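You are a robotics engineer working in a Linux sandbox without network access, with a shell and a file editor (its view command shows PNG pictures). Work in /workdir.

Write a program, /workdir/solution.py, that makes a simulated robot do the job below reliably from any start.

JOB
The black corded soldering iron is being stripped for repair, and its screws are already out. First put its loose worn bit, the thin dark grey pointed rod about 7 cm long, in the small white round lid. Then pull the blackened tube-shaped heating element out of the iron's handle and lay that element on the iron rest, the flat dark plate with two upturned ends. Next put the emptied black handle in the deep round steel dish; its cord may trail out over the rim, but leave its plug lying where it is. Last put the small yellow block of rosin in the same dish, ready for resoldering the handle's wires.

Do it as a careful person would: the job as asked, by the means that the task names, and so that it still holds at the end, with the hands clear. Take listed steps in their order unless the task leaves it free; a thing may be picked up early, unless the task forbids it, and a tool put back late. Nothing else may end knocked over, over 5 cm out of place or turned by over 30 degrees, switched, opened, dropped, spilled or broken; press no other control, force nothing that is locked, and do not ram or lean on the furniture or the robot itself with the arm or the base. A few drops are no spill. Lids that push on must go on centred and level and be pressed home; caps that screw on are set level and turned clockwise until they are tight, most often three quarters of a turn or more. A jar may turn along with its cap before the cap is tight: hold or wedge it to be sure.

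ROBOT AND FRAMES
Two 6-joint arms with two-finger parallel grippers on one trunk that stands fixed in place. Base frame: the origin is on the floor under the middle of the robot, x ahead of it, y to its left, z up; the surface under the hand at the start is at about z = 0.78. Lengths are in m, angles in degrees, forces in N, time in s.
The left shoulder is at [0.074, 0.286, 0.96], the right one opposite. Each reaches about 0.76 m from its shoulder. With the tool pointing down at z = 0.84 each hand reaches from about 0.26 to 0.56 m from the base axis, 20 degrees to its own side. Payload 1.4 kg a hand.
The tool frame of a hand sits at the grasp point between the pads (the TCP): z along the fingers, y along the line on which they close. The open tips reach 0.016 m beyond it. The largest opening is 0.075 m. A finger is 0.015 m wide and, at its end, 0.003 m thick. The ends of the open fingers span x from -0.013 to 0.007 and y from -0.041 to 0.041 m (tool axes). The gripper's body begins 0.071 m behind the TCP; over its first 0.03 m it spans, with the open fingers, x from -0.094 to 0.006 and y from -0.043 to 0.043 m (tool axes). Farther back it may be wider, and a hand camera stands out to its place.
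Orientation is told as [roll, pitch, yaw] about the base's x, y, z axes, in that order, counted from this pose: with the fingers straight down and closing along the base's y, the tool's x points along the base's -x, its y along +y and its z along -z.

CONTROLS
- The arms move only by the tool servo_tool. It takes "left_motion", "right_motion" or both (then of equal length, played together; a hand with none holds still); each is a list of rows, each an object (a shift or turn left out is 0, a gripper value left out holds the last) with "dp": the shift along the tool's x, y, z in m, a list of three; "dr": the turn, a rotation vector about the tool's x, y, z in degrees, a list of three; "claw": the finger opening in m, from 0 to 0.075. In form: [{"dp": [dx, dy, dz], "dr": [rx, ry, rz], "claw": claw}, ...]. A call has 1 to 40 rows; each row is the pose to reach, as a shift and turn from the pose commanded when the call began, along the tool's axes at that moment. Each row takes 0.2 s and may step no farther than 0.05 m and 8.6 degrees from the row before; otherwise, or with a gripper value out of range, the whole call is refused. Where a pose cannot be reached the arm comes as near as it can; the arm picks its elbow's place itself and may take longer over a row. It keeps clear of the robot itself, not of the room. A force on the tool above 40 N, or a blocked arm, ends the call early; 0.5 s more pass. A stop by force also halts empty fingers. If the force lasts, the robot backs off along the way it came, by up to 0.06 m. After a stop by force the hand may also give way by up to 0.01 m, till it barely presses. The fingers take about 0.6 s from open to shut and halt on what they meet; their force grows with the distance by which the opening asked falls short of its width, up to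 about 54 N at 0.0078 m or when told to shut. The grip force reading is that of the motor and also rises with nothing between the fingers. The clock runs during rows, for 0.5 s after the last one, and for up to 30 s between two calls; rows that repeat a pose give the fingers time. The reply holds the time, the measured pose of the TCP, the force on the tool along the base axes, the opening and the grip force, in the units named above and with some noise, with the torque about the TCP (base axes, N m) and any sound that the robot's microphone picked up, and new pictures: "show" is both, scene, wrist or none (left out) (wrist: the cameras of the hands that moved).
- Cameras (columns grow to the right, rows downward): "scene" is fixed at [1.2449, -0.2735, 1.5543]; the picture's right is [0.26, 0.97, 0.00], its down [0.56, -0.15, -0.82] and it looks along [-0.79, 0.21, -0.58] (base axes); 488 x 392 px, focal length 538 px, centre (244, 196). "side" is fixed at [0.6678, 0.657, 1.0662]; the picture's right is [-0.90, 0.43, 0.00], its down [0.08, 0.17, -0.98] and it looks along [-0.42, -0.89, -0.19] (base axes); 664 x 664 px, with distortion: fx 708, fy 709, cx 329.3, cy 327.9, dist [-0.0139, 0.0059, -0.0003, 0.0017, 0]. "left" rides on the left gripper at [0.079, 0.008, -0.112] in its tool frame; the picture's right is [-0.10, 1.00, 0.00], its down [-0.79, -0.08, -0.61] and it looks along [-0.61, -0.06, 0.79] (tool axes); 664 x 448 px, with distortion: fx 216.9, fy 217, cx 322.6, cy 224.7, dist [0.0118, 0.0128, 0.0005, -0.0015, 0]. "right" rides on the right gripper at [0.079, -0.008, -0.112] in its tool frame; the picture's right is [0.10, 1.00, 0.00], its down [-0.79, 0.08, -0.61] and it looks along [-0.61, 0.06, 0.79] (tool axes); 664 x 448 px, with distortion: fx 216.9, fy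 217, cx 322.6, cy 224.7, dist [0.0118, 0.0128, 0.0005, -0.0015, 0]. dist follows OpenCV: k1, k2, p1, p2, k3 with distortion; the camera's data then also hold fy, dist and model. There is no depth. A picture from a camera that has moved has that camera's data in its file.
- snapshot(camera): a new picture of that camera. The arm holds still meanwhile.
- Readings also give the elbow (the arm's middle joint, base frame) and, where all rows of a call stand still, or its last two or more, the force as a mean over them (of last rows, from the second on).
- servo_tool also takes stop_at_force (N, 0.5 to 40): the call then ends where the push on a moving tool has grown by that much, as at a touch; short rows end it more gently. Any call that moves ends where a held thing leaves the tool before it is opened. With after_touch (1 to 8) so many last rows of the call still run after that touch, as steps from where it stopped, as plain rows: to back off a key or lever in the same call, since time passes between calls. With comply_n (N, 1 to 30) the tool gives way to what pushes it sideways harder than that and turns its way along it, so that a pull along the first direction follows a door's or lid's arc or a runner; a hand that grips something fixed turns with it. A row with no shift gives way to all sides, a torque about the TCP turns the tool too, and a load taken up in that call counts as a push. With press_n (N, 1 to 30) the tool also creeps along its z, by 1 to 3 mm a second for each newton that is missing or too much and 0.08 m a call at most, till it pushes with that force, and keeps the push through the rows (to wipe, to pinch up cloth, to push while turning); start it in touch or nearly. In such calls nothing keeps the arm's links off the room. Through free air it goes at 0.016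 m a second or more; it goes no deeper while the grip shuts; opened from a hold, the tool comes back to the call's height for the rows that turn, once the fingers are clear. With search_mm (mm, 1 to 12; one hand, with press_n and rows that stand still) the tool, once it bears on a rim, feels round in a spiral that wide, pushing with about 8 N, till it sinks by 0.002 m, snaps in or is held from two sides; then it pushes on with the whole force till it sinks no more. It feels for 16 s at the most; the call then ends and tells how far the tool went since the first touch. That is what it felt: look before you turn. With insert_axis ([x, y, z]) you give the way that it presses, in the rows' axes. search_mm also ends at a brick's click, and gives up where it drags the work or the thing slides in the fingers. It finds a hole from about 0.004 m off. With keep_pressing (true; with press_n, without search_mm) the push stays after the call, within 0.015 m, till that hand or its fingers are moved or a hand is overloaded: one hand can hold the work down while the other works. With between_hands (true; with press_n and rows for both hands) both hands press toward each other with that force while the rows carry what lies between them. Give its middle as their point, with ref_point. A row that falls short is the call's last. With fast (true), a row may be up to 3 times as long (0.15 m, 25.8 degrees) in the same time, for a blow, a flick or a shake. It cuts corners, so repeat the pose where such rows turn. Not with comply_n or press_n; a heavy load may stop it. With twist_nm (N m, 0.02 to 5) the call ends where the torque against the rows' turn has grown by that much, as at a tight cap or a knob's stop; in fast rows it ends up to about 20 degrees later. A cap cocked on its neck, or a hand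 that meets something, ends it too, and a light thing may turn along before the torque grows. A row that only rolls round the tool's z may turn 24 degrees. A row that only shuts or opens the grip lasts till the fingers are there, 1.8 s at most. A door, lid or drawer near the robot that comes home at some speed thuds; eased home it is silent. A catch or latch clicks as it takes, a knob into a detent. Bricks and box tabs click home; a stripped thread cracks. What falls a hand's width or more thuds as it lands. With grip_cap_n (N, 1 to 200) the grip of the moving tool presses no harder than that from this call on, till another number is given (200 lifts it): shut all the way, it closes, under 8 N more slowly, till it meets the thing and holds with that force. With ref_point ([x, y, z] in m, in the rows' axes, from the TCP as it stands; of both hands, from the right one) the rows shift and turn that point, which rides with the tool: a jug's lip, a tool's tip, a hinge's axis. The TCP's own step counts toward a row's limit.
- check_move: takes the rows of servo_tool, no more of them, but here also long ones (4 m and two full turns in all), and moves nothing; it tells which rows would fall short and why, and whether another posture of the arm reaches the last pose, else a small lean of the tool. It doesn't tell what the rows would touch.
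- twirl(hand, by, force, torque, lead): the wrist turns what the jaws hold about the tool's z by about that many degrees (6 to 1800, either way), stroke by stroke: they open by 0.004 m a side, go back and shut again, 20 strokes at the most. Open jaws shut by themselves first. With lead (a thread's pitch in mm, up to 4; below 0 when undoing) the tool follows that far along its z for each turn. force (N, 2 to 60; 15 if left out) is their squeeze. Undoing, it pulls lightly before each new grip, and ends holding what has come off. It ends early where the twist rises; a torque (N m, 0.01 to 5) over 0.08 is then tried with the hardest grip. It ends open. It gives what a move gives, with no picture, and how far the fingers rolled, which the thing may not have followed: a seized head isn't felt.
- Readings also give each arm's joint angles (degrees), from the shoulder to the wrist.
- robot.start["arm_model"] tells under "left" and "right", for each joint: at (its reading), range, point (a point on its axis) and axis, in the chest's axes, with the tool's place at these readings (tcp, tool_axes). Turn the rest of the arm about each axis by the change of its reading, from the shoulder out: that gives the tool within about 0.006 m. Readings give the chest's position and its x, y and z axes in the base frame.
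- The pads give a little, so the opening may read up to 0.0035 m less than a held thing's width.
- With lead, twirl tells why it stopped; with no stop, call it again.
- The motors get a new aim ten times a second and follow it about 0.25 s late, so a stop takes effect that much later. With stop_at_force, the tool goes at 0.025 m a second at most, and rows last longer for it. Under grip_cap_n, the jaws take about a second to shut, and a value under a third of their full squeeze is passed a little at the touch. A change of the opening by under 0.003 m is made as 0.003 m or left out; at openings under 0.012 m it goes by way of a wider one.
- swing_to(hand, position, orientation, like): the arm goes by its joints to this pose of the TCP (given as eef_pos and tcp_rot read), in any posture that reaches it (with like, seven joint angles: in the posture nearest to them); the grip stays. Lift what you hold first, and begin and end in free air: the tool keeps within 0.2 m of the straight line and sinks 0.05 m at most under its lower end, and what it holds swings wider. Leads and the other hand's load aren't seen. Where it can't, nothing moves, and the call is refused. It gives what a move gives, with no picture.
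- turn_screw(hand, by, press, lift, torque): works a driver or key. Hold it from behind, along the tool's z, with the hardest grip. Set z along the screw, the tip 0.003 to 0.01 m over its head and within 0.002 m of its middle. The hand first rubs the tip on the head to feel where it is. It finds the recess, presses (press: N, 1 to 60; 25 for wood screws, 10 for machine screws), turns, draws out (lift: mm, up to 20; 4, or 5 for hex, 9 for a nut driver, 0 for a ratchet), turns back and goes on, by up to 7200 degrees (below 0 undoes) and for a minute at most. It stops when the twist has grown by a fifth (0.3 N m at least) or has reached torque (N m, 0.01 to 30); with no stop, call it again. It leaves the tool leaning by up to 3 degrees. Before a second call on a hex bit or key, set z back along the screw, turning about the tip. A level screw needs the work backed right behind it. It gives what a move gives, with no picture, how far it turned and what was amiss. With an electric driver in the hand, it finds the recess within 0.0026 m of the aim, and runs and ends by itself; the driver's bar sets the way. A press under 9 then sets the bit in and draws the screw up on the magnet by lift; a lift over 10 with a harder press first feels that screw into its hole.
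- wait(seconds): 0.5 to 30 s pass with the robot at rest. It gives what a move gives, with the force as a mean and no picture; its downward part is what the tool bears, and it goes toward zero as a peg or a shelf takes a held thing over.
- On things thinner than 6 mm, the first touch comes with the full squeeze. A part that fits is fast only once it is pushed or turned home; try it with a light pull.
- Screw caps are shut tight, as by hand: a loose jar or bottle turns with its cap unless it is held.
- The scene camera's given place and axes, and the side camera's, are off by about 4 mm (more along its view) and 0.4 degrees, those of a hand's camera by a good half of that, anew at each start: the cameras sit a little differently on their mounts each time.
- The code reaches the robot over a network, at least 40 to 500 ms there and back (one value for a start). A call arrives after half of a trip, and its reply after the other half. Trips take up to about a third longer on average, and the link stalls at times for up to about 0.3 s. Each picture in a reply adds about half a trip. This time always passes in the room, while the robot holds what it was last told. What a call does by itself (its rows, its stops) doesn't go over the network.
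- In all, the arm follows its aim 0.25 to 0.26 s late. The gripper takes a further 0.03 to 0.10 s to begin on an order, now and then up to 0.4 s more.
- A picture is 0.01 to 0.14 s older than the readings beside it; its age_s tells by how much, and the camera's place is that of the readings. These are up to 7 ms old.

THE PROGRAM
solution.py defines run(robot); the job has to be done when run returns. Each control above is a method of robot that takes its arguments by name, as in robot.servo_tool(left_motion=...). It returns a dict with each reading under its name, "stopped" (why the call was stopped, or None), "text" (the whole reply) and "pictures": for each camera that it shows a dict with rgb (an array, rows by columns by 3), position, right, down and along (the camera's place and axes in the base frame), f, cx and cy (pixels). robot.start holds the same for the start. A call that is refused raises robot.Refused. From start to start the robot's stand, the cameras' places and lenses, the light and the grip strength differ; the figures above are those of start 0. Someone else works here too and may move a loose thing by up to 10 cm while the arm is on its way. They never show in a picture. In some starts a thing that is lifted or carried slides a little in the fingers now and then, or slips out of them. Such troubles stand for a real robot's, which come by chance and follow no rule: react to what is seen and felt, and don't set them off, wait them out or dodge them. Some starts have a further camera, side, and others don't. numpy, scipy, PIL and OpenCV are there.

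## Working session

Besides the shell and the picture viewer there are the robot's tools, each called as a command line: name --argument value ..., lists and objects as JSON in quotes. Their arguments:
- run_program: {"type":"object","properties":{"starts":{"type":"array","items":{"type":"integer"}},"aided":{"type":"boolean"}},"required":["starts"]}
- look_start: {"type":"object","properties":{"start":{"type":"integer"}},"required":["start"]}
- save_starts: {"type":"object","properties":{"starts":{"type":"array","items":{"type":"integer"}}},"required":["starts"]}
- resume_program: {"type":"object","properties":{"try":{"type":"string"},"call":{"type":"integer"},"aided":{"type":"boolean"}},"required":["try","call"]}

Start 0 reads:
time_s: 0.0
left_eef_pos: [0.27, 0.0456, 1.0143]
left_tcp_rot: [-0.1, -0.5, -0.2]
left_contact_force: [-0.2, 0.5, -0.2]
left_wrist_torque: [-0.02, -0.03, -0.02]
left_grip_width: 0.0749
left_finger_force: 0.1
left_joint angles: [45.2, 19.9, 0.0, 73.2, 86.5, 90.3, 45.0]
left_elbow: [0.1381, 0.2221, 1.208]
right_eef_pos: [0.3196, -0.2313, 1.0136]
right_tcp_rot: [0.5, -0.2, -0.1]
right_contact_force: [-0.5, 0.3, -0.6]
right_wrist_torque: [0.01, 0.01, -0.03]
right_grip_width: 0.0749
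right_finger_force: 0.0
right_joint angles: [12.5, 8.8, 0.0, 87.5, 83.5, 89.5, 12.7]
right_elbow: [0.1191, -0.2871, 1.221]
chest position: [-0.0001, -0.0001, 0.9599]
chest axes: [[1.0, -0.0002, 0.0], [0.0002, 1.0, 0.0], [0.0, 0.0, 1.0]]
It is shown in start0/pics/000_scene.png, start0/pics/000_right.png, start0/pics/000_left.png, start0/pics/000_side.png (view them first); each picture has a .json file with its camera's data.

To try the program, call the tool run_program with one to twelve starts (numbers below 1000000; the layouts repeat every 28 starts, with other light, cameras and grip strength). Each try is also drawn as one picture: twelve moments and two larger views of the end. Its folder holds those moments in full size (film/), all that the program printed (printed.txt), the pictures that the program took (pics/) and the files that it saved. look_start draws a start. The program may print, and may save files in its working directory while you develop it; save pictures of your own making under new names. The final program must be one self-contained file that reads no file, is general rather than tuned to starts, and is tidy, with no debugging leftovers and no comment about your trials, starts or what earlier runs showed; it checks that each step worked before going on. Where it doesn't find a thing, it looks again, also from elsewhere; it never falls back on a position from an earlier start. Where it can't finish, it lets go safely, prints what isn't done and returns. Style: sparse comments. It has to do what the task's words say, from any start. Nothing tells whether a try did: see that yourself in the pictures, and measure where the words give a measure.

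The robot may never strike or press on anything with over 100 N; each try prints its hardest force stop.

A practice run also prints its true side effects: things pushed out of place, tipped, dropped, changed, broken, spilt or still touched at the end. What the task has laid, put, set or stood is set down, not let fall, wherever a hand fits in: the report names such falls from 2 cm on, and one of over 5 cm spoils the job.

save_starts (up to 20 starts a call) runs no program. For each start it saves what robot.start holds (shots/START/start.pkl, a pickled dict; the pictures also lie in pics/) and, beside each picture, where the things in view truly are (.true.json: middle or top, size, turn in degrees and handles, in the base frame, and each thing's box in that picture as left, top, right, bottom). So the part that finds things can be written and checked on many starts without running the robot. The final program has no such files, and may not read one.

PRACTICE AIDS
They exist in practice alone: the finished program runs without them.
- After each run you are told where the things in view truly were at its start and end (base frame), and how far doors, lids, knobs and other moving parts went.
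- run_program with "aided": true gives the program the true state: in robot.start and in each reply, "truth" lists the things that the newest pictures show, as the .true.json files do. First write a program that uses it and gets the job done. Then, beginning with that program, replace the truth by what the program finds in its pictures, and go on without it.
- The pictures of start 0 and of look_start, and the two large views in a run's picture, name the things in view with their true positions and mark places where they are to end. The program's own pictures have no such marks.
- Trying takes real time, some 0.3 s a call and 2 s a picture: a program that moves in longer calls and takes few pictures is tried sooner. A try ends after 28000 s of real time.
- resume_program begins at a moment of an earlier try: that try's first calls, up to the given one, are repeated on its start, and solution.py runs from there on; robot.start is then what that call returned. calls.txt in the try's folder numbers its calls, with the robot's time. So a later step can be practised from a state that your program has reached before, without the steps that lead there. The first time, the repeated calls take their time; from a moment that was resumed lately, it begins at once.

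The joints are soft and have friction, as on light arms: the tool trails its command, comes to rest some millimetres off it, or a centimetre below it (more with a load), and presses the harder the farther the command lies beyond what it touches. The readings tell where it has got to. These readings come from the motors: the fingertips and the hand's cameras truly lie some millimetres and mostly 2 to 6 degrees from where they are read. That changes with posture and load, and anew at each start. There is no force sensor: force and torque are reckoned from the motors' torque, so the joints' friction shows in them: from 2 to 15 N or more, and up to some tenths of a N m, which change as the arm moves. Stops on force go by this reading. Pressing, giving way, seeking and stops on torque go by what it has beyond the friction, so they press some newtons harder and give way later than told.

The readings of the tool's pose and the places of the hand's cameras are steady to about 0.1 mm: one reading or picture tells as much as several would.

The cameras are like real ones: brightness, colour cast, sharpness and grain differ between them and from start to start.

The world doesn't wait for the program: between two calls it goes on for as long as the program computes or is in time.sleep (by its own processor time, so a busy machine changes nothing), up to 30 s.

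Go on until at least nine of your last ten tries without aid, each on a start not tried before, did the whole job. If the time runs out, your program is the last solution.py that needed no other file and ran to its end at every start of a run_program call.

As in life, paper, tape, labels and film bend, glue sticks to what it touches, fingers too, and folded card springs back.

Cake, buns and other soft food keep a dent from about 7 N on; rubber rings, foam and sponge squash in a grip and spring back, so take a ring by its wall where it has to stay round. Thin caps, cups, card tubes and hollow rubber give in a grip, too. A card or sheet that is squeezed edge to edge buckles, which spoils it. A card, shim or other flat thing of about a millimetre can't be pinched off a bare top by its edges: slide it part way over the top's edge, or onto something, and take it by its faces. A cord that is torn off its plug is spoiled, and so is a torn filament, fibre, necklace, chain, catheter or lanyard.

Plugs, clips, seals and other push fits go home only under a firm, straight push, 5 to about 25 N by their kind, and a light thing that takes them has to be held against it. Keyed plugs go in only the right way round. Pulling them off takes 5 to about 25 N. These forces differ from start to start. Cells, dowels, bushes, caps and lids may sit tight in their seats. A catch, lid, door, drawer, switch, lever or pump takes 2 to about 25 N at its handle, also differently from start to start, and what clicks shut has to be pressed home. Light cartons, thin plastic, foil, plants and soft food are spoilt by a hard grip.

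```bash
cd /workdir; ls -laR . | head -50; cat start0/pics/*.json; nproc; free -g; python3 -c "import sys, numpy, scipy, cv2; print(sys.version, numpy.__version__, scipy.__version__, cv2.__version__)"; pip list 2>/dev/null
```

```text
.:
total 16
drwxr-xr-x  4 agent agent 4096 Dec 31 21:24 .
drwxr-xr-x 22 root  root  4096 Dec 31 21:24 ..
drwxr-xr-x  2 agent agent 4096 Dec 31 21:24 pics
drwxr-xr-x  3 agent agent 4096 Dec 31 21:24 start0

./pics:
total 8
drwxr-xr-x 2 agent agent 4096 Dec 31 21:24 .
drwxr-xr-x 4 agent agent 4096 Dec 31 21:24 ..

./start0:
total 12
drwxr-xr-x 3 agent agent 4096 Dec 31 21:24 .
drwxr-xr-x 4 agent agent 4096 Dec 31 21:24 ..
drwxr-xr-x 2 agent agent 4096 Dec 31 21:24 pics

./start0/pics:
total 1908
drwxr-xr-x 2 agent agent   4096 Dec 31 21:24 .
drwxr-xr-x 3 agent agent   4096 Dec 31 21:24 ..
-rw-r--r-- 1 agent agent    276 Jan  1  1970 000_left.json
-rw-r--r-- 1 agent agent 446192 Jan  1  1970 000_left.png
-rw-r--r-- 1 agent agent    277 Jan  1  1970 000_right.json
-rw-r--r-- 1 agent agent 463658 Jan  1  1970 000_right.png
-rw-r--r-- 1 agent agent    198 Jan  1  1970 000_scene.json
-rw-r--r-- 1 agent agent 340334 Jan  1  1970 000_scene.png
-rw-r--r-- 1 agent agent    276 Jan  1  1970 000_side.json
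-rw-r--r-- 1 agent agent 670108 Jan  1  1970 000_side.png
{"position": [0.1901, 0.0531, 1.1253], "right": [0.1001, 0.995, -0.0019], "down": [0.781, -0.0774, 0.6197], "along": [0.6164, -0.0635, -0.7848], "f": 216.9, "cx": 322.6, "cy": 224.7, "fy": 217.0, "dist": [0.0118, 0.0128, 0.0005, -0.0015, 0], "model": "radial", "age_s": 0.043}{"position": [0.2396, -0.2406, 1.1255], "right": [-0.0967, 0.9953, 0.0067], "down": [0.7847, 0.0721, 0.6156], "along": [0.6122, 0.0648, -0.7881], "f": 216.9, "cx": 322.6, "cy": 224.7, "fy": 217.0, "dist": [0.0118, 0.0128, 0.0005, -0.0015, 0], "model": "radial", "age_s": 0.027}{"position": [1.2449, -0.2735, 1.5543], "right": [0.2617, 0.9652, 0.0], "down": [0.5566, -0.1509, -0.8169], "along": [-0.7885, 0.2138, -0.5767], "f": 538.5, "cx": 244.0, "cy": 196.0, "age_s": 0.093}{"position": [0.6678, 0.657, 1.0662], "right": [-0.9037, 0.4282, 0.0], "down": [0.0797, 0.1683, -0.9825], "along": [-0.4207, -0.8879, -0.1862], "f": 708.0, "cx": 329.3, "cy": 327.9, "fy": 709.0, "dist": [-0.0139, 0.0059, -0.0003, 0.0017, 0], "model": "radial", "age_s": 0.101}2
               total        used        free      shared  buff/cache   available
Mem:               3           0           3           0           0           3
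Swap:              0           0           0
3.13.15 (main, Aug  5 2026, 12:25:43) [GCC 15.3.0] 2.3.5 1.16.1 4.12.0
```

View /workdir/start0/pics/000_scene.png

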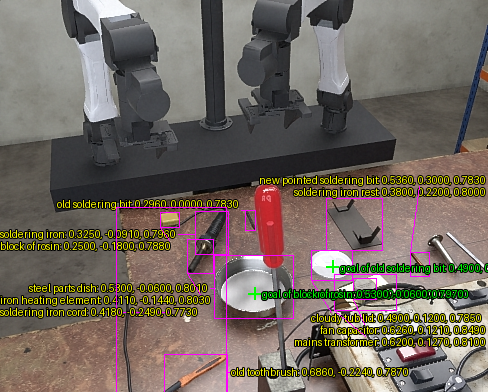

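View /workdir/start0/pics/000_right.png

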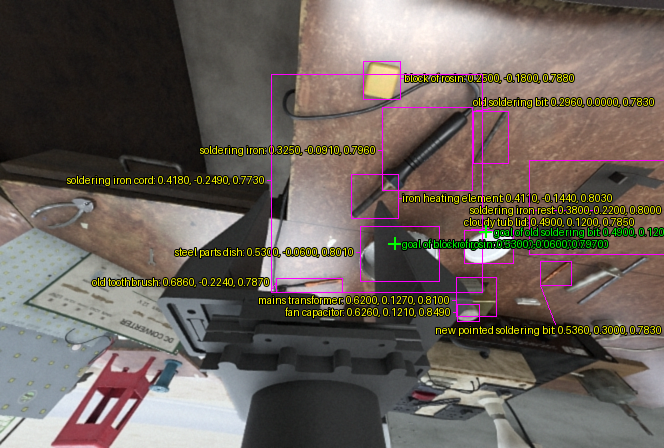

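View /workdir/start0/pics/000_left.png

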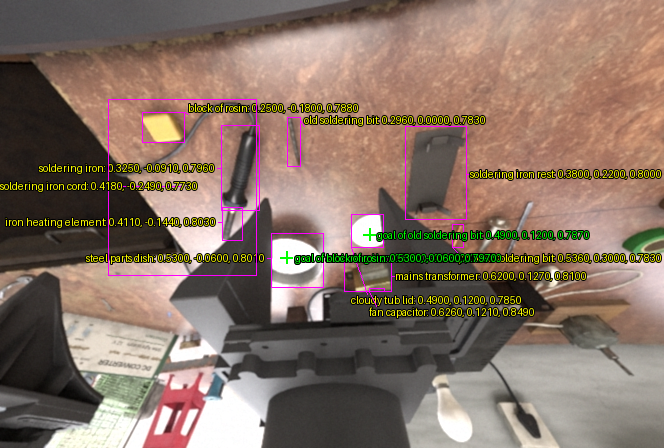

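View /workdir/start0/pics/000_side.png

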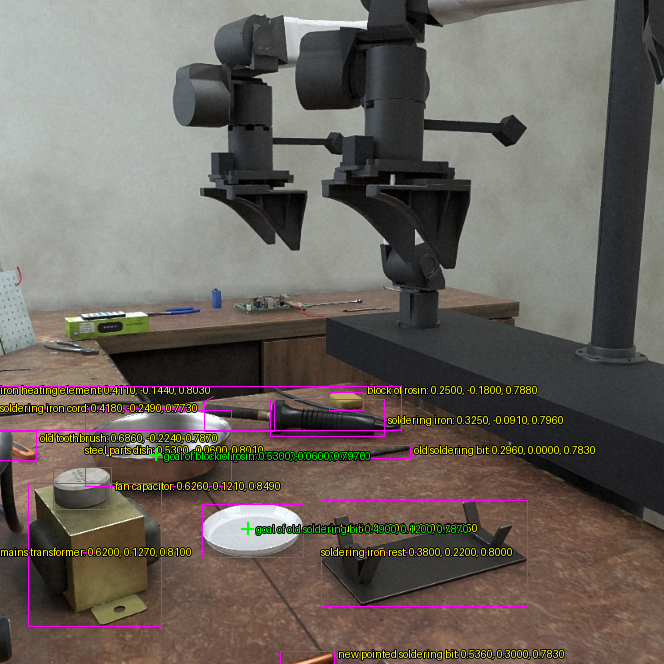

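save_starts --starts '[0,1,2,3,4,5,6,7,8,9,10,11,12,13,14,15,16,17,18,19]'

```text
shots/0: start.pkl, pics/000_scene.true.json, pics/000_right.true.json, pics/000_left.true.json, pics/000_side.true.json
shots/1: start.pkl, pics/000_scene.true.json, pics/000_right.true.json, pics/000_left.true.json, pics/000_side.true.json
shots/2: start.pkl, pics/000_scene.true.json, pics/000_right.true.json, pics/000_left.true.json, pics/000_side.true.json
shots/3: start.pkl, pics/000_scene.true.json, pics/000_right.true.json, pics/000_left.true.json, pics/000_side.true.json
shots/4: start.pkl, pics/000_scene.true.json, pics/000_right.true.json, pics/000_left.true.json, pics/000_side.true.json
shots/5: start.pkl, pics/000_scene.true.json, pics/000_right.true.json, pics/000_left.true.json, pics/000_side.true.json
shots/6: start.pkl, pics/000_scene.true.json, pics/000_right.true.json, pics/000_left.true.json, pics/000_side.true.json
shots/7: start.pkl, pics/000_scene.true.json, pics/000_right.true.json, pics/000_left.true.json, pics/000_side.true.json
shots/8: start.pkl, pics/000_scene.true.json, pics/000_right.true.json, pics/000_left.true.json, pics/000_side.true.json
shots/9: start.pkl, pics/000_scene.true.json, pics/000_right.true.json, pics/000_left.true.json, pics/000_side.true.json
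shots/10: start.pkl, pics/000_scene.true.json, pics/000_right.true.json, pics/000_left.true.json, pics/000_side.true.json
shots/11: start.pkl, pics/000_scene.true.json, pics/000_right.true.json, pics/000_left.true.json, pics/000_side.true.json
shots/12: start.pkl, pics/000_scene.true.json, pics/000_right.true.json, pics/000_left.true.json, pics/000_side.true.json
shots/13: start.pkl, pics/000_scene.true.json, pics/000_right.true.json, pics/000_left.true.json, pics/000_side.true.json
shots/14: start.pkl, pics/000_scene.true.json, pics/000_right.true.json, pics/000_left.true.json, pics/000_side.true.json
shots/15: start.pkl, pics/000_scene.true.json, pics/000_right.true.json, pics/000_left.true.json, pics/000_side.true.json
shots/16: start.pkl, pics/000_scene.true.json, pics/000_right.true.json, pics/000_left.true.json, pics/000_side.true.json
shots/17: start.pkl, pics/000_scene.true.json, pics/000_right.true.json, pics/000_left.true.json, pics/000_side.true.json
shots/18: start.pkl, pics/000_scene.true.json, pics/000_right.true.json, pics/000_left.true.json, pics/000_side.true.json
shots/19: start.pkl, pics/000_scene.true.json, pics/000_right.true.json, pics/000_left.true.json, pics/000_side.true.json
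```

save_starts --starts '[20,21,22,23,24,25,26,27,28,29,30,31,32,33,34,35,36,37,38,39]'

```text
shots/20: start.pkl, pics/000_scene.true.json, pics/000_right.true.json, pics/000_left.true.json, pics/000_side.true.json
shots/21: start.pkl, pics/000_scene.true.json, pics/000_right.true.json, pics/000_left.true.json, pics/000_side.true.json
shots/22: start.pkl, pics/000_scene.true.json, pics/000_right.true.json, pics/000_left.true.json, pics/000_side.true.json
shots/23: start.pkl, pics/000_scene.true.json, pics/000_right.true.json, pics/000_left.true.json, pics/000_side.true.json
shots/24: start.pkl, pics/000_scene.true.json, pics/000_right.true.json, pics/000_left.true.json, pics/000_side.true.json
shots/25: start.pkl, pics/000_scene.true.json, pics/000_right.true.json, pics/000_left.true.json, pics/000_side.true.json
shots/26: start.pkl, pics/000_scene.true.json, pics/000_right.true.json, pics/000_left.true.json, pics/000_side.true.json
shots/27: start.pkl, pics/000_scene.true.json, pics/000_right.true.json, pics/000_left.true.json, pics/000_side.true.json
shots/28: start.pkl, pics/000_scene.true.json, pics/000_right.true.json, pics/000_left.true.json, pics/000_side.true.json
shots/29: start.pkl, pics/000_scene.true.json, pics/000_right.true.json, pics/000_left.true.json, pics/000_side.true.json
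shots/30: start.pkl, pics/000_scene.true.json, pics/000_right.true.json, pics/000_left.true.json, pics/000_side.true.json
shots/31: start.pkl, pics/000_scene.true.json, pics/000_right.true.json, pics/000_left.true.json, pics/000_side.true.json
shots/32: start.pkl, pics/000_scene.true.json, pics/000_right.true.json, pics/000_left.true.json, pics/000_side.true.json
shots/33: start.pkl, pics/000_scene.true.json, pics/000_right.true.json, pics/000_left.true.json, pics/000_side.true.json
shots/34: start.pkl, pics/000_scene.true.json, pics/000_right.true.json, pics/000_left.true.json, pics/000_side.true.json
shots/35: start.pkl, pics/000_scene.true.json, pics/000_right.true.json, pics/000_left.true.json, pics/000_side.true.json
shots/36: start.pkl, pics/000_scene.true.json, pics/000_right.true.json, pics/000_left.true.json, pics/000_side.true.json
shots/37: start.pkl, pics/000_scene.true.json, pics/000_right.true.json, pics/000_left.true.json, pics/000_side.true.json
shots/38: start.pkl, pics/000_scene.true.json, pics/000_right.true.json, pics/000_left.true.json, pics/000_side.true.json
shots/39: start.pkl, pics/000_scene.true.json, pics/000_right.true.json, pics/000_left.true.json, pics/000_side.true.json
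```

```bash
cd /workdir; ls shots shots/0 shots/0/pics; cat shots/0/pics/000_scene.true.json; echo; python3 -c "
import pickle
d=pickle.load(open('shots/0/start.pkl','rb'))
for k,v in d.items():
    if k=='pictures':
        for c,p in v.items(): print(c,{a:(b if a!='rgb' else b.shape) for a,b in p.items()})
    else: print(repr(k),v)
"
```

```text
shots:
0
1
10
11
12
13
14
15
16
17
18
19
2
20
21
22
23
24
25
26
27
28
29
3
30
31
32
33
34
35
36
37
38
39
4
5
6
7
8
9

shots/0:
pics
start.pkl

shots/0/pics:
000_left.json
000_left.png
000_left.true.json
000_right.json
000_right.png
000_right.true.json
000_scene.json
000_scene.png
000_scene.true.json
000_side.json
000_side.png
000_side.true.json
{"time_s": 0.0, "things": [{"name": "old soldering bit", "centre": [0.296, 0.0, 0.783], "size": [0.007, 0.007, 0.072], "yaw": -90.0, "tilt": 90, "foot_top_z": [0.779, 0.788], "box": [245, 210, 255, 230]}, {"name": "cloudy tub lid", "centre": [0.49, 0.12, 0.785], "size": [0.086, 0.084, 0.01], "yaw": -90.0, "tilt": 0, "foot_top_z": [0.78, 0.79], "box": [311, 250, 352, 280]}, {"name": "soldering iron", "centre": [0.325, -0.091, 0.796], "size": [0.045, 0.039, 0.125], "yaw": 58.0, "tilt": 86, "foot_top_z": [0.773, 0.82], "box": [195, 211, 228, 254]}, {"name": "steel parts dish", "centre": [0.53, -0.06, 0.801], "size": [0.15, 0.146, 0.042], "yaw": -90.0, "tilt": 0, "foot_top_z": [0.78, 0.822], "box": [214, 255, 293, 318]}, {"name": "block of rosin", "centre": [0.25, -0.18, 0.788], "size": [0.04, 0.035, 0.016], "yaw": -90.0, "tilt": 0, "foot_top_z": [0.78, 0.796], "box": [160, 212, 179, 227]}, {"name": "iron heating element", "centre": [0.411, -0.144, 0.803], "size": [0.036, 0.036, 0.093], "yaw": 58.0, "tilt": 86, "foot_top_z": [0.782, 0.823], "box": [187, 239, 213, 273]}, {"name": "soldering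 iron cord", "centre": [0.418, -0.249, 0.773], "corners": [[0.76, -0.289, 0.8], [0.251, -0.05, 0.791], [0.283, -0.298, 0.75], [0.73, -0.302, 0.796]], "top_z": 0.801, "box": [116, 207, 226, 392]}, {"name": "soldering iron rest", "centre": [0.38, 0.22, 0.8], "size": [0.07, 0.15, 0.039], "yaw": -90.0, "tilt": 0, "foot_top_z": [0.78, 0.819], "box": [326, 198, 382, 250]}, {"name": "fan capacitor", "centre": [0.626, 0.121, 0.849], "size": [0.041, 0.041, 0.018], "yaw": -90.0, "tilt": 0, "foot_top_z": [0.84, 0.858], "box": [353, 278, 376, 299]}, {"name": "mains transformer", "centre": [0.62, 0.127, 0.81], "size": [0.143, 0.085, 0.06], "yaw": -79.0, "tilt": 0, "foot_top_z": [0.78, 0.84], "box": [334, 274, 396, 310]}, {"name": "new pointed soldering bit", "centre": [0.536, 0.3, 0.783], "size": [0.007, 0.007, 0.072], "yaw": -90.0, "tilt": 90, "foot_top_z": [0.779, 0.788], "box": [410, 252, 429, 276]}, {"name": "old toothbrush", "centre": [0.686, -0.224, 0.787], "size": [0.17, 0.014, 0.014], "yaw": -68.0, "tilt": 0, "foot_top_z": [0.779, 0.794], "box": [164, 354, 227, 392]}]}
'stopped' None
'text' time_s: 0.0
left_eef_pos: [0.27, 0.0456, 1.0143]
left_tcp_rot: [-0.1, -0.5, -0.2]
left_contact_force: [-0.2, 0.5, -0.2]
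left_wrist_torque: [-0.02, -0.03, -0.02]
left_grip_width: 0.0749
left_finger_force: 0.1
left_joint angles: [45.2, 19.9, 0.0, 73.2, 86.5, 90.3, 45.0]
left_elbow: [0.1381, 0.2221, 1.208]
right_eef_pos: [0.3196, -0.2313, 1.0136]
right_tcp_rot: [0.5, -0.2, -0.1]
right_contact_force: [-0.5, 0.3, -0.6]
right_wrist_torque: [0.01, 0.01, -0.03]
right_grip_width: 0.0749
right_finger_force: 0.0
right_joint angles: [12.5, 8.8, 0.0, 87.5, 83.5, 89.5, 12.7]
right_elbow: [0.1191, -0.2871, 1.221]
chest position: [-0.0001, -0.0001, 0.9599]
chest axes: [[1.0, -0.0002, 0.0], [0.0002, 1.0, 0.0], [0.0, 0.0, 1.0]]
'time_s' 0.0
'left_eef_pos' [0.27, 0.0456, 1.0143]
'left_tcp_rot' [-0.1, -0.5, -0.2]
'left_contact_force' [-0.2, 0.5, -0.2]
'left_wrist_torque' [-0.02, -0.03, -0.02]
'left_grip_width' 0.0749
'left_finger_force' 0.1
'left_joint angles' [45.2, 19.9, 0.0, 73.2, 86.5, 90.3, 45.0]
'left_elbow' [0.1381, 0.2221, 1.208]
'right_eef_pos' [0.3196, -0.2313, 1.0136]
'right_tcp_rot' [0.5, -0.2, -0.1]
'right_contact_force' [-0.5, 0.3, -0.6]
'right_wrist_torque' [0.01, 0.01, -0.03]
'right_grip_width' 0.0749
'right_finger_force' 0.0
'right_joint angles' [12.5, 8.8, 0.0, 87.5, 83.5, 89.5, 12.7]
'right_elbow' [0.1191, -0.2871, 1.221]
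'chest position' [-0.0001, -0.0001, 0.9599]
'chest axes' [[1.0, -0.0002, 0.0], [0.0002, 1.0, 0.0], [0.0, 0.0, 1.0]]
scene {'position': array([ 1.2449, -0.2735,  1.5543]), 'right': array([0.2617, 0.9652, 0.    ]), 'down': array([ 0.5566, -0.1509, -0.8169]), 'along': array([-0.7885,  0.2138, -0.5767]), 'f': 538.5, 'cx': 244.0, 'cy': 196.0, 'age_s': 0.093, 'rgb': (392, 488, 3)}
right {'position': array([ 0.2396, -0.2406,  1.1255]), 'right': array([-0.0967,  0.9953,  0.0067]), 'down': array([0.7847, 0.0721, 0.6156]), 'along': array([ 0.6122,  0.0648, -0.7881]), 'f': 216.9, 'cx': 322.6, 'cy': 224.7, 'fy': 217.0, 'dist': array([ 0.0118,  0.0128,  0.0005, -0.0015,  0.    ]), 'model': 'radial', 'age_s': 0.027, 'rgb': (448, 664, 3)}
left {'position': array([0.1901, 0.0531, 1.1253]), 'right': array([ 0.1001,  0.995 , -0.0019]), 'down': array([ 0.781 , -0.0774,  0.6197]), 'along': array([ 0.6164, -0.0635, -0.7848]), 'f': 216.9, 'cx': 322.6, 'cy': 224.7, 'fy': 217.0, 'dist': array([ 0.0118,  0.0128,  0.0005, -0.0015,  0.    ]), 'model': 'radial', 'age_s': 0.043, 'rgb': (448, 664, 3)}
side {'position': array([0.6678, 0.657 , 1.0662]), 'right': array([-0.9037,  0.4282,  0.    ]), 'down': array([ 0.0797,  0.1683, -0.9825]), 'along': array([-0.4207, -0.8879, -0.1862]), 'f': 708.0, 'cx': 329.3, 'cy': 327.9, 'fy': 709.0, 'dist': array([-0.0139,  0.0059, -0.0003,  0.0017,  0.    ]), 'model': 'radial', 'age_s': 0.101, 'rgb': (664, 664, 3)}
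'arm_model' {'left': {'at': [45.19, 19.92, 0.0, 73.18, 86.48, 90.3, 44.99], 'range': [[-148.0, 173.0], [-88.0, 118.0], [0.0, 0.0], [2.0, 175.0], [-88.0, 88.0], [2.0, 178.0], [-118.0, 118.0]], 'point': [[0.06, 0.3, -0.0409], [0.0741, 0.2858, 0.0], [0.0741, 0.2858, 0.0], [0.1375, 0.222, 0.2482], [0.3122, 0.0461, 0.2949], [0.3404, 0.0177, 0.2211], [0.3129, 0.0457, 0.1856]], 'axis': [[0.0, 0.0, -1.0], [0.7095, 0.7047, 0.0], [0.0, 0.0, 0.0], [0.7095, 0.7047, 0.0], [0.7095, 0.7047, 0.0], [0.7047, -0.7094, 0.0072], [-0.0088, 0.0015, 1.0]], 'slides': [False, False, False, False, False, False, False], 'tcp': [0.27, 0.0457, 0.0542], 'tool_axes': [[-1.0, 0.0036, -0.0088], [0.0036, 1.0, -0.0014], [0.0088, -0.0015, -1.0]]}, 'right': {'at': [12.54, 8.77, 0.0, 87.47, 83.48, 89.55, 12.65], 'range': [[-148.0, 173.0], [-88.0, 118.0], [0.0, 0.0], [2.0, 175.0], [-88.0, 88.0], [2.0, 178.0], [-118.0, 118.0]], 'point': [[0.06, -0.3, -0.0409], [0.0795, -0.2956, 0.0], [0.0795, -0.2956, 0.0], [0.1188, -0.2869, 0.2609], [0.3629, -0.2326, 0.2939], [0.4018, -0.224, 0.2201], [0.3634, -0.2322, 0.1846]], 'axis': [[0.0, 0.0, 1.0], [-0.2171, 0.9761, 0.0], [0.0, 0.0, 0.0], [-0.2171, 0.9761, 0.0], [-0.2171, 0.9761, 0.0], [-0.9761, -0.2171, -0.0049], [0.003, 0.0088, -1.0]], 'slides': [False, False, False, False, False, False, False], 'tcp': [0.3198, -0.231, 0.0535], 'tool_axes': [[-1.0, 0.0019, -0.003], [0.0019, 1.0, 0.0088], [0.003, 0.0088, -1.0]]}}
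```

```bash
cd /workdir; mkdir -p dev; cat > dev/summ.py <<'E'
import json,glob,pickle
names=['old soldering bit','cloudy tub lid','soldering iron','iron heating element','steel parts dish','block of rosin','soldering iron rest','new pointed soldering bit']
allnames={}
for s in range(40):
    T={}
    for f in glob.glob(f'shots/{s}/pics/*.true.json'):
        for t in json.load(open(f))['things']: T[t['name']]=t
    d=pickle.load(open(f'shots/{s}/start.pkl','rb'))
    print(s,list(d['pictures']),d['left_eef_pos'],d['right_eef_pos'],d['pictures']['scene']['position'])
    for n,t in T.items():
        allnames[n]=allnames.get(n,0)+1
        if n in names: print('    ',n.ljust(26),t['centre'],t['size'],t['yaw'],t['tilt'],t['foot_top_z'])
print(allnames)
E
python3 dev/summ.py > dev/summ.txt; head -130 dev/summ.txt; tail -1 dev/summ.txt
```

```text
0 ['scene', 'right', 'left', 'side'] [0.27, 0.0456, 1.0143] [0.3196, -0.2313, 1.0136] [ 1.2449 -0.2735  1.5543]
     old soldering bit          [0.296, 0.0, 0.783] [0.007, 0.007, 0.072] -90.0 90 [0.779, 0.788]
     cloudy tub lid             [0.49, 0.12, 0.785] [0.086, 0.084, 0.01] -90.0 0 [0.78, 0.79]
     soldering iron             [0.325, -0.091, 0.796] [0.045, 0.039, 0.125] 58.0 86 [0.773, 0.82]
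     steel parts dish           [0.53, -0.06, 0.801] [0.15, 0.146, 0.042] -90.0 0 [0.78, 0.822]
     block of rosin             [0.25, -0.18, 0.788] [0.04, 0.035, 0.016] -90.0 0 [0.78, 0.796]
     iron heating element       [0.411, -0.144, 0.803] [0.036, 0.036, 0.093] 58.0 86 [0.782, 0.823]
     soldering iron rest        [0.38, 0.22, 0.8] [0.07, 0.15, 0.039] -90.0 0 [0.78, 0.819]
     new pointed soldering bit  [0.536, 0.3, 0.783] [0.007, 0.007, 0.072] -90.0 90 [0.779, 0.788]
1 ['scene', 'right', 'left', 'side'] [0.2597, 0.0812, 1.0138] [0.297, -0.149, 1.0126] [ 0.7896 -0.5626  1.3406]
     old soldering bit          [0.346, 0.0, 0.783] [0.007, 0.007, 0.072] -90.0 90 [0.779, 0.788]
     cloudy tub lid             [0.54, 0.12, 0.785] [0.086, 0.084, 0.01] -90.0 0 [0.78, 0.79]
     soldering iron             [0.375, -0.091, 0.796] [0.045, 0.039, 0.125] 58.0 86 [0.773, 0.82]
     steel parts dish           [0.58, -0.06, 0.801] [0.15, 0.146, 0.042] -90.0 0 [0.78, 0.822]
     block of rosin             [0.3, -0.18, 0.788] [0.04, 0.035, 0.016] -90.0 0 [0.78, 0.796]
     iron heating element       [0.461, -0.144, 0.803] [0.036, 0.036, 0.093] 58.0 86 [0.782, 0.823]
     soldering iron rest        [0.43, 0.22, 0.8] [0.07, 0.15, 0.039] -90.0 0 [0.78, 0.819]
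     new pointed soldering bit  [0.586, 0.3, 0.783] [0.007, 0.007, 0.072] -90.0 90 [0.779, 0.788]
2 ['scene', 'right', 'left', 'side'] [0.2974, 0.1508, 1.0137] [0.2531, -0.1015, 1.0128] [0.9154 0.1881 1.53  ]
     old soldering bit          [0.346, 0.1, 0.783] [0.007, 0.007, 0.072] -90.0 90 [0.779, 0.788]
     cloudy tub lid             [0.54, 0.22, 0.785] [0.086, 0.084, 0.01] -90.0 0 [0.78, 0.79]
     soldering iron             [0.375, 0.009, 0.796] [0.045, 0.039, 0.125] 58.0 86 [0.773, 0.82]
     steel parts dish           [0.58, 0.04, 0.801] [0.15, 0.146, 0.042] -90.0 0 [0.78, 0.822]
     block of rosin             [0.3, -0.08, 0.788] [0.04, 0.035, 0.016] -90.0 0 [0.78, 0.796]
     iron heating element       [0.461, -0.044, 0.803] [0.036, 0.036, 0.093] 58.0 86 [0.782, 0.823]
     soldering iron rest        [0.43, 0.32, 0.8] [0.07, 0.15, 0.039] -90.0 0 [0.78, 0.819]
     new pointed soldering bit  [0.586, 0.4, 0.783] [0.007, 0.007, 0.072] -90.0 90 [0.779, 0.788]
3 ['scene', 'right', 'left', 'side'] [0.2561, 0.0964, 1.0135] [0.2581, -0.0915, 1.0136] [ 0.1218 -0.6285  1.3454]
     old soldering bit          [0.346, 0.05, 0.783] [0.007, 0.007, 0.072] -90.0 90 [0.779, 0.788]
     cloudy tub lid             [0.54, 0.17, 0.785] [0.086, 0.084, 0.01] -90.0 0 [0.78, 0.79]
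     soldering iron             [0.375, -0.041, 0.796] [0.045, 0.039, 0.125] 58.0 86 [0.773, 0.82]
     steel parts dish           [0.58, -0.01, 0.801] [0.15, 0.146, 0.042] -90.0 0 [0.78, 0.822]
     block of rosin             [0.3, -0.13, 0.788] [0.04, 0.035, 0.016] -90.0 0 [0.78, 0.796]
     iron heating element       [0.461, -0.094, 0.803] [0.036, 0.036, 0.093] 58.0 86 [0.782, 0.823]
     soldering iron rest        [0.43, 0.27, 0.8] [0.07, 0.15, 0.039] -90.0 0 [0.78, 0.819]
4 ['scene', 'right', 'left', 'side'] [0.2625, 0.0701, 1.0141] [0.2887, -0.1658, 1.0132] [0.9231 0.2283 1.3899]
     old soldering bit          [0.296, 0.0, 0.783] [0.007, 0.007, 0.072] -90.0 90 [0.779, 0.788]
     cloudy tub lid             [0.49, 0.12, 0.785] [0.086, 0.084, 0.01] -90.0 0 [0.78, 0.79]
     soldering iron             [0.325, -0.091, 0.796] [0.045, 0.039, 0.125] 58.0 86 [0.773, 0.82]
     steel parts dish           [0.53, -0.06, 0.801] [0.15, 0.146, 0.042] -90.0 0 [0.78, 0.822]
     block of rosin             [0.25, -0.18, 0.788] [0.04, 0.035, 0.016] -90.0 0 [0.78, 0.796]
     iron heating element       [0.411, -0.144, 0.803] [0.036, 0.036, 0.093] 58.0 86 [0.782, 0.823]
     soldering iron rest        [0.38, 0.22, 0.8] [0.07, 0.15, 0.039] -90.0 0 [0.78, 0.819]
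     new pointed soldering bit  [0.536, 0.3, 0.783] [0.007, 0.007, 0.072] -90.0 90 [0.779, 0.788]
5 ['scene', 'right', 'left', 'side'] [0.2589, 0.0826, 1.0135] [0.2835, -0.1747, 1.0133] [ 1.0362 -0.069   1.362 ]
     old soldering bit          [0.346, 0.0, 0.783] [0.007, 0.007, 0.072] -90.0 90 [0.779, 0.788]
     cloudy tub lid             [0.54, 0.12, 0.785] [0.086, 0.084, 0.01] -90.0 0 [0.78, 0.79]
     soldering iron             [0.375, -0.091, 0.796] [0.045, 0.039, 0.125] 58.0 86 [0.773, 0.82]
     steel parts dish           [0.58, -0.06, 0.801] [0.15, 0.146, 0.042] -90.0 0 [0.78, 0.822]
     block of rosin             [0.3, -0.18, 0.788] [0.04, 0.035, 0.016] -90.0 0 [0.78, 0.796]
     iron heating element       [0.461, -0.144, 0.803] [0.036, 0.036, 0.093] 58.0 86 [0.782, 0.823]
     soldering iron rest        [0.43, 0.22, 0.8] [0.07, 0.15, 0.039] -90.0 0 [0.78, 0.819]
6 ['scene', 'right', 'left', 'side'] [0.3037, 0.1362, 1.0139] [0.3049, -0.133, 1.0137] [1.0305 0.0814 1.3908]
     old soldering bit          [0.346, 0.1, 0.783] [0.007, 0.007, 0.072] -90.0 90 [0.779, 0.788]
     cloudy tub lid             [0.54, 0.22, 0.785] [0.086, 0.084, 0.01] -90.0 0 [0.78, 0.79]
     soldering iron             [0.375, 0.009, 0.796] [0.045, 0.039, 0.125] 58.0 86 [0.773, 0.82]
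     steel parts dish           [0.58, 0.04, 0.801] [0.15, 0.146, 0.042] -90.0 0 [0.78, 0.822]
     block of rosin             [0.3, -0.08, 0.788] [0.04, 0.035, 0.016] -90.0 0 [0.78, 0.796]
     iron heating element       [0.461, -0.044, 0.803] [0.036, 0.036, 0.093] 58.0 86 [0.782, 0.823]
     soldering iron rest        [0.43, 0.32, 0.8] [0.07, 0.15, 0.039] -90.0 0 [0.78, 0.819]
     new pointed soldering bit  [0.586, 0.4, 0.783] [0.007, 0.007, 0.072] -90.0 90 [0.779, 0.788]
7 ['scene', 'right', 'left', 'side'] [0.2514, 0.1077, 1.013] [0.2927, -0.1573, 1.0133] [0.81   0.2857 1.5559]
     old soldering bit          [0.346, 0.05, 0.783] [0.007, 0.007, 0.072] -90.0 90 [0.779, 0.788]
     cloudy tub lid             [0.54, 0.17, 0.785] [0.086, 0.084, 0.01] -90.0 0 [0.78, 0.79]
     soldering iron             [0.375, -0.041, 0.796] [0.045, 0.039, 0.125] 58.0 86 [0.773, 0.82]
     steel parts dish           [0.58, -0.01, 0.801] [0.15, 0.146, 0.042] -90.0 0 [0.78, 0.822]
     block of rosin             [0.3, -0.13, 0.788] [0.04, 0.035, 0.016] -90.0 0 [0.78, 0.796]
     iron heating element       [0.461, -0.094, 0.803] [0.036, 0.036, 0.093] 58.0 86 [0.782, 0.823]
     soldering iron rest        [0.43, 0.27, 0.8] [0.07, 0.15, 0.039] -90.0 0 [0.78, 0.819]
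8 ['scene', 'right', 'left', 'side'] [0.2667, 0.0517, 1.0161] [0.3229, -0.2266, 1.0133] [0.7596 0.1441 1.5779]
     old soldering bit          [0.296, 0.0, 0.783] [0.007, 0.007, 0.072] -90.0 90 [0.779, 0.788]
     cloudy tub lid             [0.49, 0.12, 0.785] [0.086, 0.084, 0.01] -90.0 0 [0.78, 0.79]
     soldering iron             [0.325, -0.091, 0.796] [0.045, 0.039, 0.125] 58.0 86 [0.773, 0.82]
     steel parts dish           [0.53, -0.06, 0.801] [0.15, 0.146, 0.042] -90.0 0 [0.78, 0.822]
     block of rosin             [0.25, -0.18, 0.788] [0.04, 0.035, 0.016] -90.0 0 [0.78, 0.796]
     iron heating element       [0.411, -0.144, 0.803] [0.036, 0.036, 0.093] 58.0 86 [0.782, 0.823]
     soldering iron rest        [0.38, 0.22, 0.8] [0.07, 0.15, 0.039] -90.0 0 [0.78, 0.819]
     new pointed soldering bit  [0.536, 0.3, 0.783] [0.007, 0.007, 0.072] -90.0 90 [0.779, 0.788]
9 ['scene', 'right', 'left', 'side'] [0.2683, 0.046, 1.0149] [0.2903, -0.1659, 1.0131] [1.0151 0.0744 1.3886]
     old soldering bit          [0.346, 0.0, 0.783] [0.007, 0.007, 0.072] -90.0 90 [0.779, 0.788]
     cloudy tub lid             [0.54, 0.12, 0.785] [0.086, 0.084, 0.01] -90.0 0 [0.78, 0.79]
     soldering iron             [0.375, -0.091, 0.796] [0.045, 0.039, 0.125] 58.0 86 [0.773, 0.82]
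     steel parts dish           [0.58, -0.06, 0.801] [0.15, 0.146, 0.042] -90.0 0 [0.78, 0.822]
     block of rosin             [0.3, -0.18, 0.788] [0.04, 0.035, 0.016] -90.0 0 [0.78, 0.796]
     iron heating element       [0.461, -0.144, 0.803] [0.036, 0.036, 0.093] 58.0 86 [0.782, 0.823]
     soldering iron rest        [0.43, 0.22, 0.8] [0.07, 0.15, 0.039] -90.0 0 [0.78, 0.819]
10 ['scene', 'right', 'left', 'side'] [0.2979, 0.1496, 1.0138] [0.2529, -0.1051, 1.0129] [0.963  0.2084 1.4704]
     old soldering bit          [0.346, 0.1, 0.783] [0.007, 0.007, 0.072] -90.0 90 [0.779, 0.788]
     cloudy tub lid             [0.54, 0.22, 0.785] [0.086, 0.084, 0.01] -90.0 0 [0.78, 0.79]
     soldering iron             [0.375, 0.009, 0.796] [0.045, 0.039, 0.125] 58.0 86 [0.773, 0.82]
     steel parts dish           [0.58, 0.04, 0.801] [0.15, 0.146, 0.042] -90.0 0 [0.78, 0.822]
     block of rosin             [0.3, -0.08, 0.788] [0.04, 0.035, 0.016] -90.0 0 [0.78, 0.796]
     iron heating element       [0.461, -0.044, 0.803] [0.036, 0.036, 0.093] 58.0 86 [0.782, 0.823]
     soldering iron rest        [0.43, 0.32, 0.8] [0.07, 0.15, 0.039] -90.0 0 [0.78, 0.819]
     new pointed soldering bit  [0.586, 0.4, 0.783] [0.007, 0.007, 0.072] -90.0 90 [0.779, 0.788]
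11 ['scene', 'right', 'left', 'side'] [0.2616, 0.0782, 1.014] [0.3008, -0.153, 1.0166] [0.925  0.3887 1.3816]
     old soldering bit          [0.346, 0.05, 0.783] [0.007, 0.007, 0.072] -90.0 90 [0.779, 0.788]
     cloudy tub lid             [0.54, 0.17, 0.785] [0.086, 0.084, 0.01] -90.0 0 [0.78, 0.79]
     soldering iron             [0.375, -0.041, 0.796] [0.045, 0.039, 0.125] 58.0 86 [0.773, 0.82]
     steel parts dish           [0.58, -0.01, 0.801] [0.15, 0.146, 0.042] -90.0 0 [0.78, 0.822]
     block of rosin             [0.3, -0.13, 0.788] [0.04, 0.035, 0.016] -90.0 0 [0.78, 0.796]
     iron heating element       [0.461, -0.094, 0.803] [0.036, 0.036, 0.093] 58.0 86 [0.782, 0.823]
     soldering iron rest        [0.43, 0.27, 0.8] [0.07, 0.15, 0.039] -90.0 0 [0.78, 0.819]
12 ['scene', 'right', 'left', 'side'] [0.2687, 0.043, 1.0146] [0.2965, -0.151, 1.0132] [0.868 0.027 1.515]
     old soldering bit          [0.296, 0.0, 0.783] [0.007, 0.007, 0.072] -90.0 90 [0.779, 0.788]
     cloudy tub lid             [0.49, 0.12, 0.785] [0.086, 0.084, 0.01] -90.0 0 [0.78, 0.79]
     soldering iron             [0.325, -0.091, 0.796] [0.045, 0.039, 0.125] 58.0 86 [0.773, 0.82]
     steel parts dish           [0.53, -0.06, 0.801] [0.15, 0.146, 0.042] -90.0 0 [0.78, 0.822]
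     block of rosin             [0.25, -0.18, 0.788] [0.04, 0.035, 0.016] -90.0 0 [0.78, 0.796]
     iron heating element       [0.411, -0.144, 0.803] [0.036, 0.036, 0.093] 58.0 86 [0.782, 0.823]
     soldering iron rest        [0.38, 0.22, 0.8] [0.07, 0.15, 0.039] -90.0 0 [0.78, 0.819]
     new pointed soldering bit  [0.536, 0.3, 0.783] [0.007, 0.007, 0.072] -90.0 90 [0.779, 0.788]
13 ['scene', 'right', 'left', 'side'] [0.2832, 0.4304, 1.0084] [0.2815, -0.1804, 1.0135] [0.9999 0.4499 1.421 ]
     old soldering bit          [0.346, 0.0, 0.783] [0.007, 0.007, 0.072] -90.0 90 [0.779, 0.788]
     cloudy tub lid             [0.54, 0.12, 0.785] [0.086, 0.084, 0.01] -90.0 0 [0.78, 0.79]
     soldering iron             [0.375, -0.091, 0.796] [0.045, 0.039, 0.125] 58.0 86 [0.773, 0.82]
     steel parts dish           [0.58, -0.06, 0.801] [0.15, 0.146, 0.042] -90.0 0 [0.78, 0.822]
     block of rosin             [0.3, -0.18, 0.788] [0.04, 0.035, 0.016] -90.0 0 [0.78, 0.796]
     iron heating element       [0.461, -0.144, 0.803] [0.036, 0.036, 0.093] 58.0 86 [0.782, 0.823]
     soldering iron rest        [0.43, 0.22, 0.8] [0.07, 0.15, 0.039] -90.0 0 [0.78, 0.819]
     new pointed soldering bit  [0.586, 0.3, 0.783] [0.007, 0.007, 0.072] -90.0 90 [0.779, 0.788]
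14 ['scene', 'right', 'left', 'side'] [0.2931, 0.1576, 1.0132] [0.2657, -0.0602, 1.0141] [1.0214 0.5276 1.7924]
     old soldering bit          [0.346, 0.1, 0.783] [0.007, 0.007, 0.072] -90.0 90 [0.779, 0.788]
     cloudy tub lid             [0.54, 0.22, 0.785] [0.086, 0.084, 0.01] -90.0 0 [0.78, 0.79]
     soldering iron             [0.375, 0.009, 0.796] [0.045, 0.039, 0.125] 58.0 86 [0.773, 0.82]
     steel parts dish           [0.58, 0.04, 0.801] [0.15, 0.146, 0.042] -90.0 0 [0.78, 0.822]
     block of rosin             [0.3, -0.08, 0.788] [0.04, 0.035, 0.016] -90.0 0 [0.78, 0.796]
     iron heating element       [0.461, -0.044, 0.803] [0.036, 0.036, 0.093] 58.0 86 [0.782, 0.823]
     soldering iron rest        [0.43, 0.32, 0.8] [0.07, 0.15, 0.039] -90.0 0 [0.78, 0.819]
     new pointed soldering bit  [0.586, 0.4, 0.783] [0.007, 0.007, 0.072] -90.0 90 [0.779, 0.788]
{'old soldering bit': 40, 'cloudy tub lid': 40, 'soldering iron': 40, 'steel parts dish': 40, 'block of rosin': 40, 'iron heating element': 40, 'soldering iron cord': 40, 'soldering iron rest': 40, 'fan capacitor': 29, 'mains transformer': 21, 'new pointed soldering bit': 26, 'old toothbrush': 2, 'spare heating element': 7, 'stick of solder': 2, 'tin of nuts': 2, 'steel nut': 1}
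```

```bash
cd /workdir; cat > dev/mont.py <<'E'
import pickle,cv2,numpy as np,sys
cam=sys.argv[1]; ss=[int(a) for a in sys.argv[4:]]; cols=int(sys.argv[2]); out=sys.argv[3]
ims=[]
for s in ss:
    d=pickle.load(open(f'shots/{s}/start.pkl','rb'))
    im=d['pictures'][cam]['rgb'][:,:,::-1].copy()
    cv2.putText(im,str(s),(5,20),0,0.7,(0,255,255),2); ims.append(im)
h=max(i.shape[0] for i in ims); w=max(i.shape[1] for i in ims)
M=np.zeros((h*((len(ims)+cols-1)//cols),w*cols,3),np.uint8)
for k,i in enumerate(ims): M[k//cols*h:k//cols*h+i.shape[0],k%cols*w:k%cols*w+i.shape[1]]=i
cv2.imwrite(out,M)
E
python3 dev/mont.py scene 4 dev/m1.png 0 1 2 3 4 5 6 7 8 9 10 11
```

```text
(no output)
```

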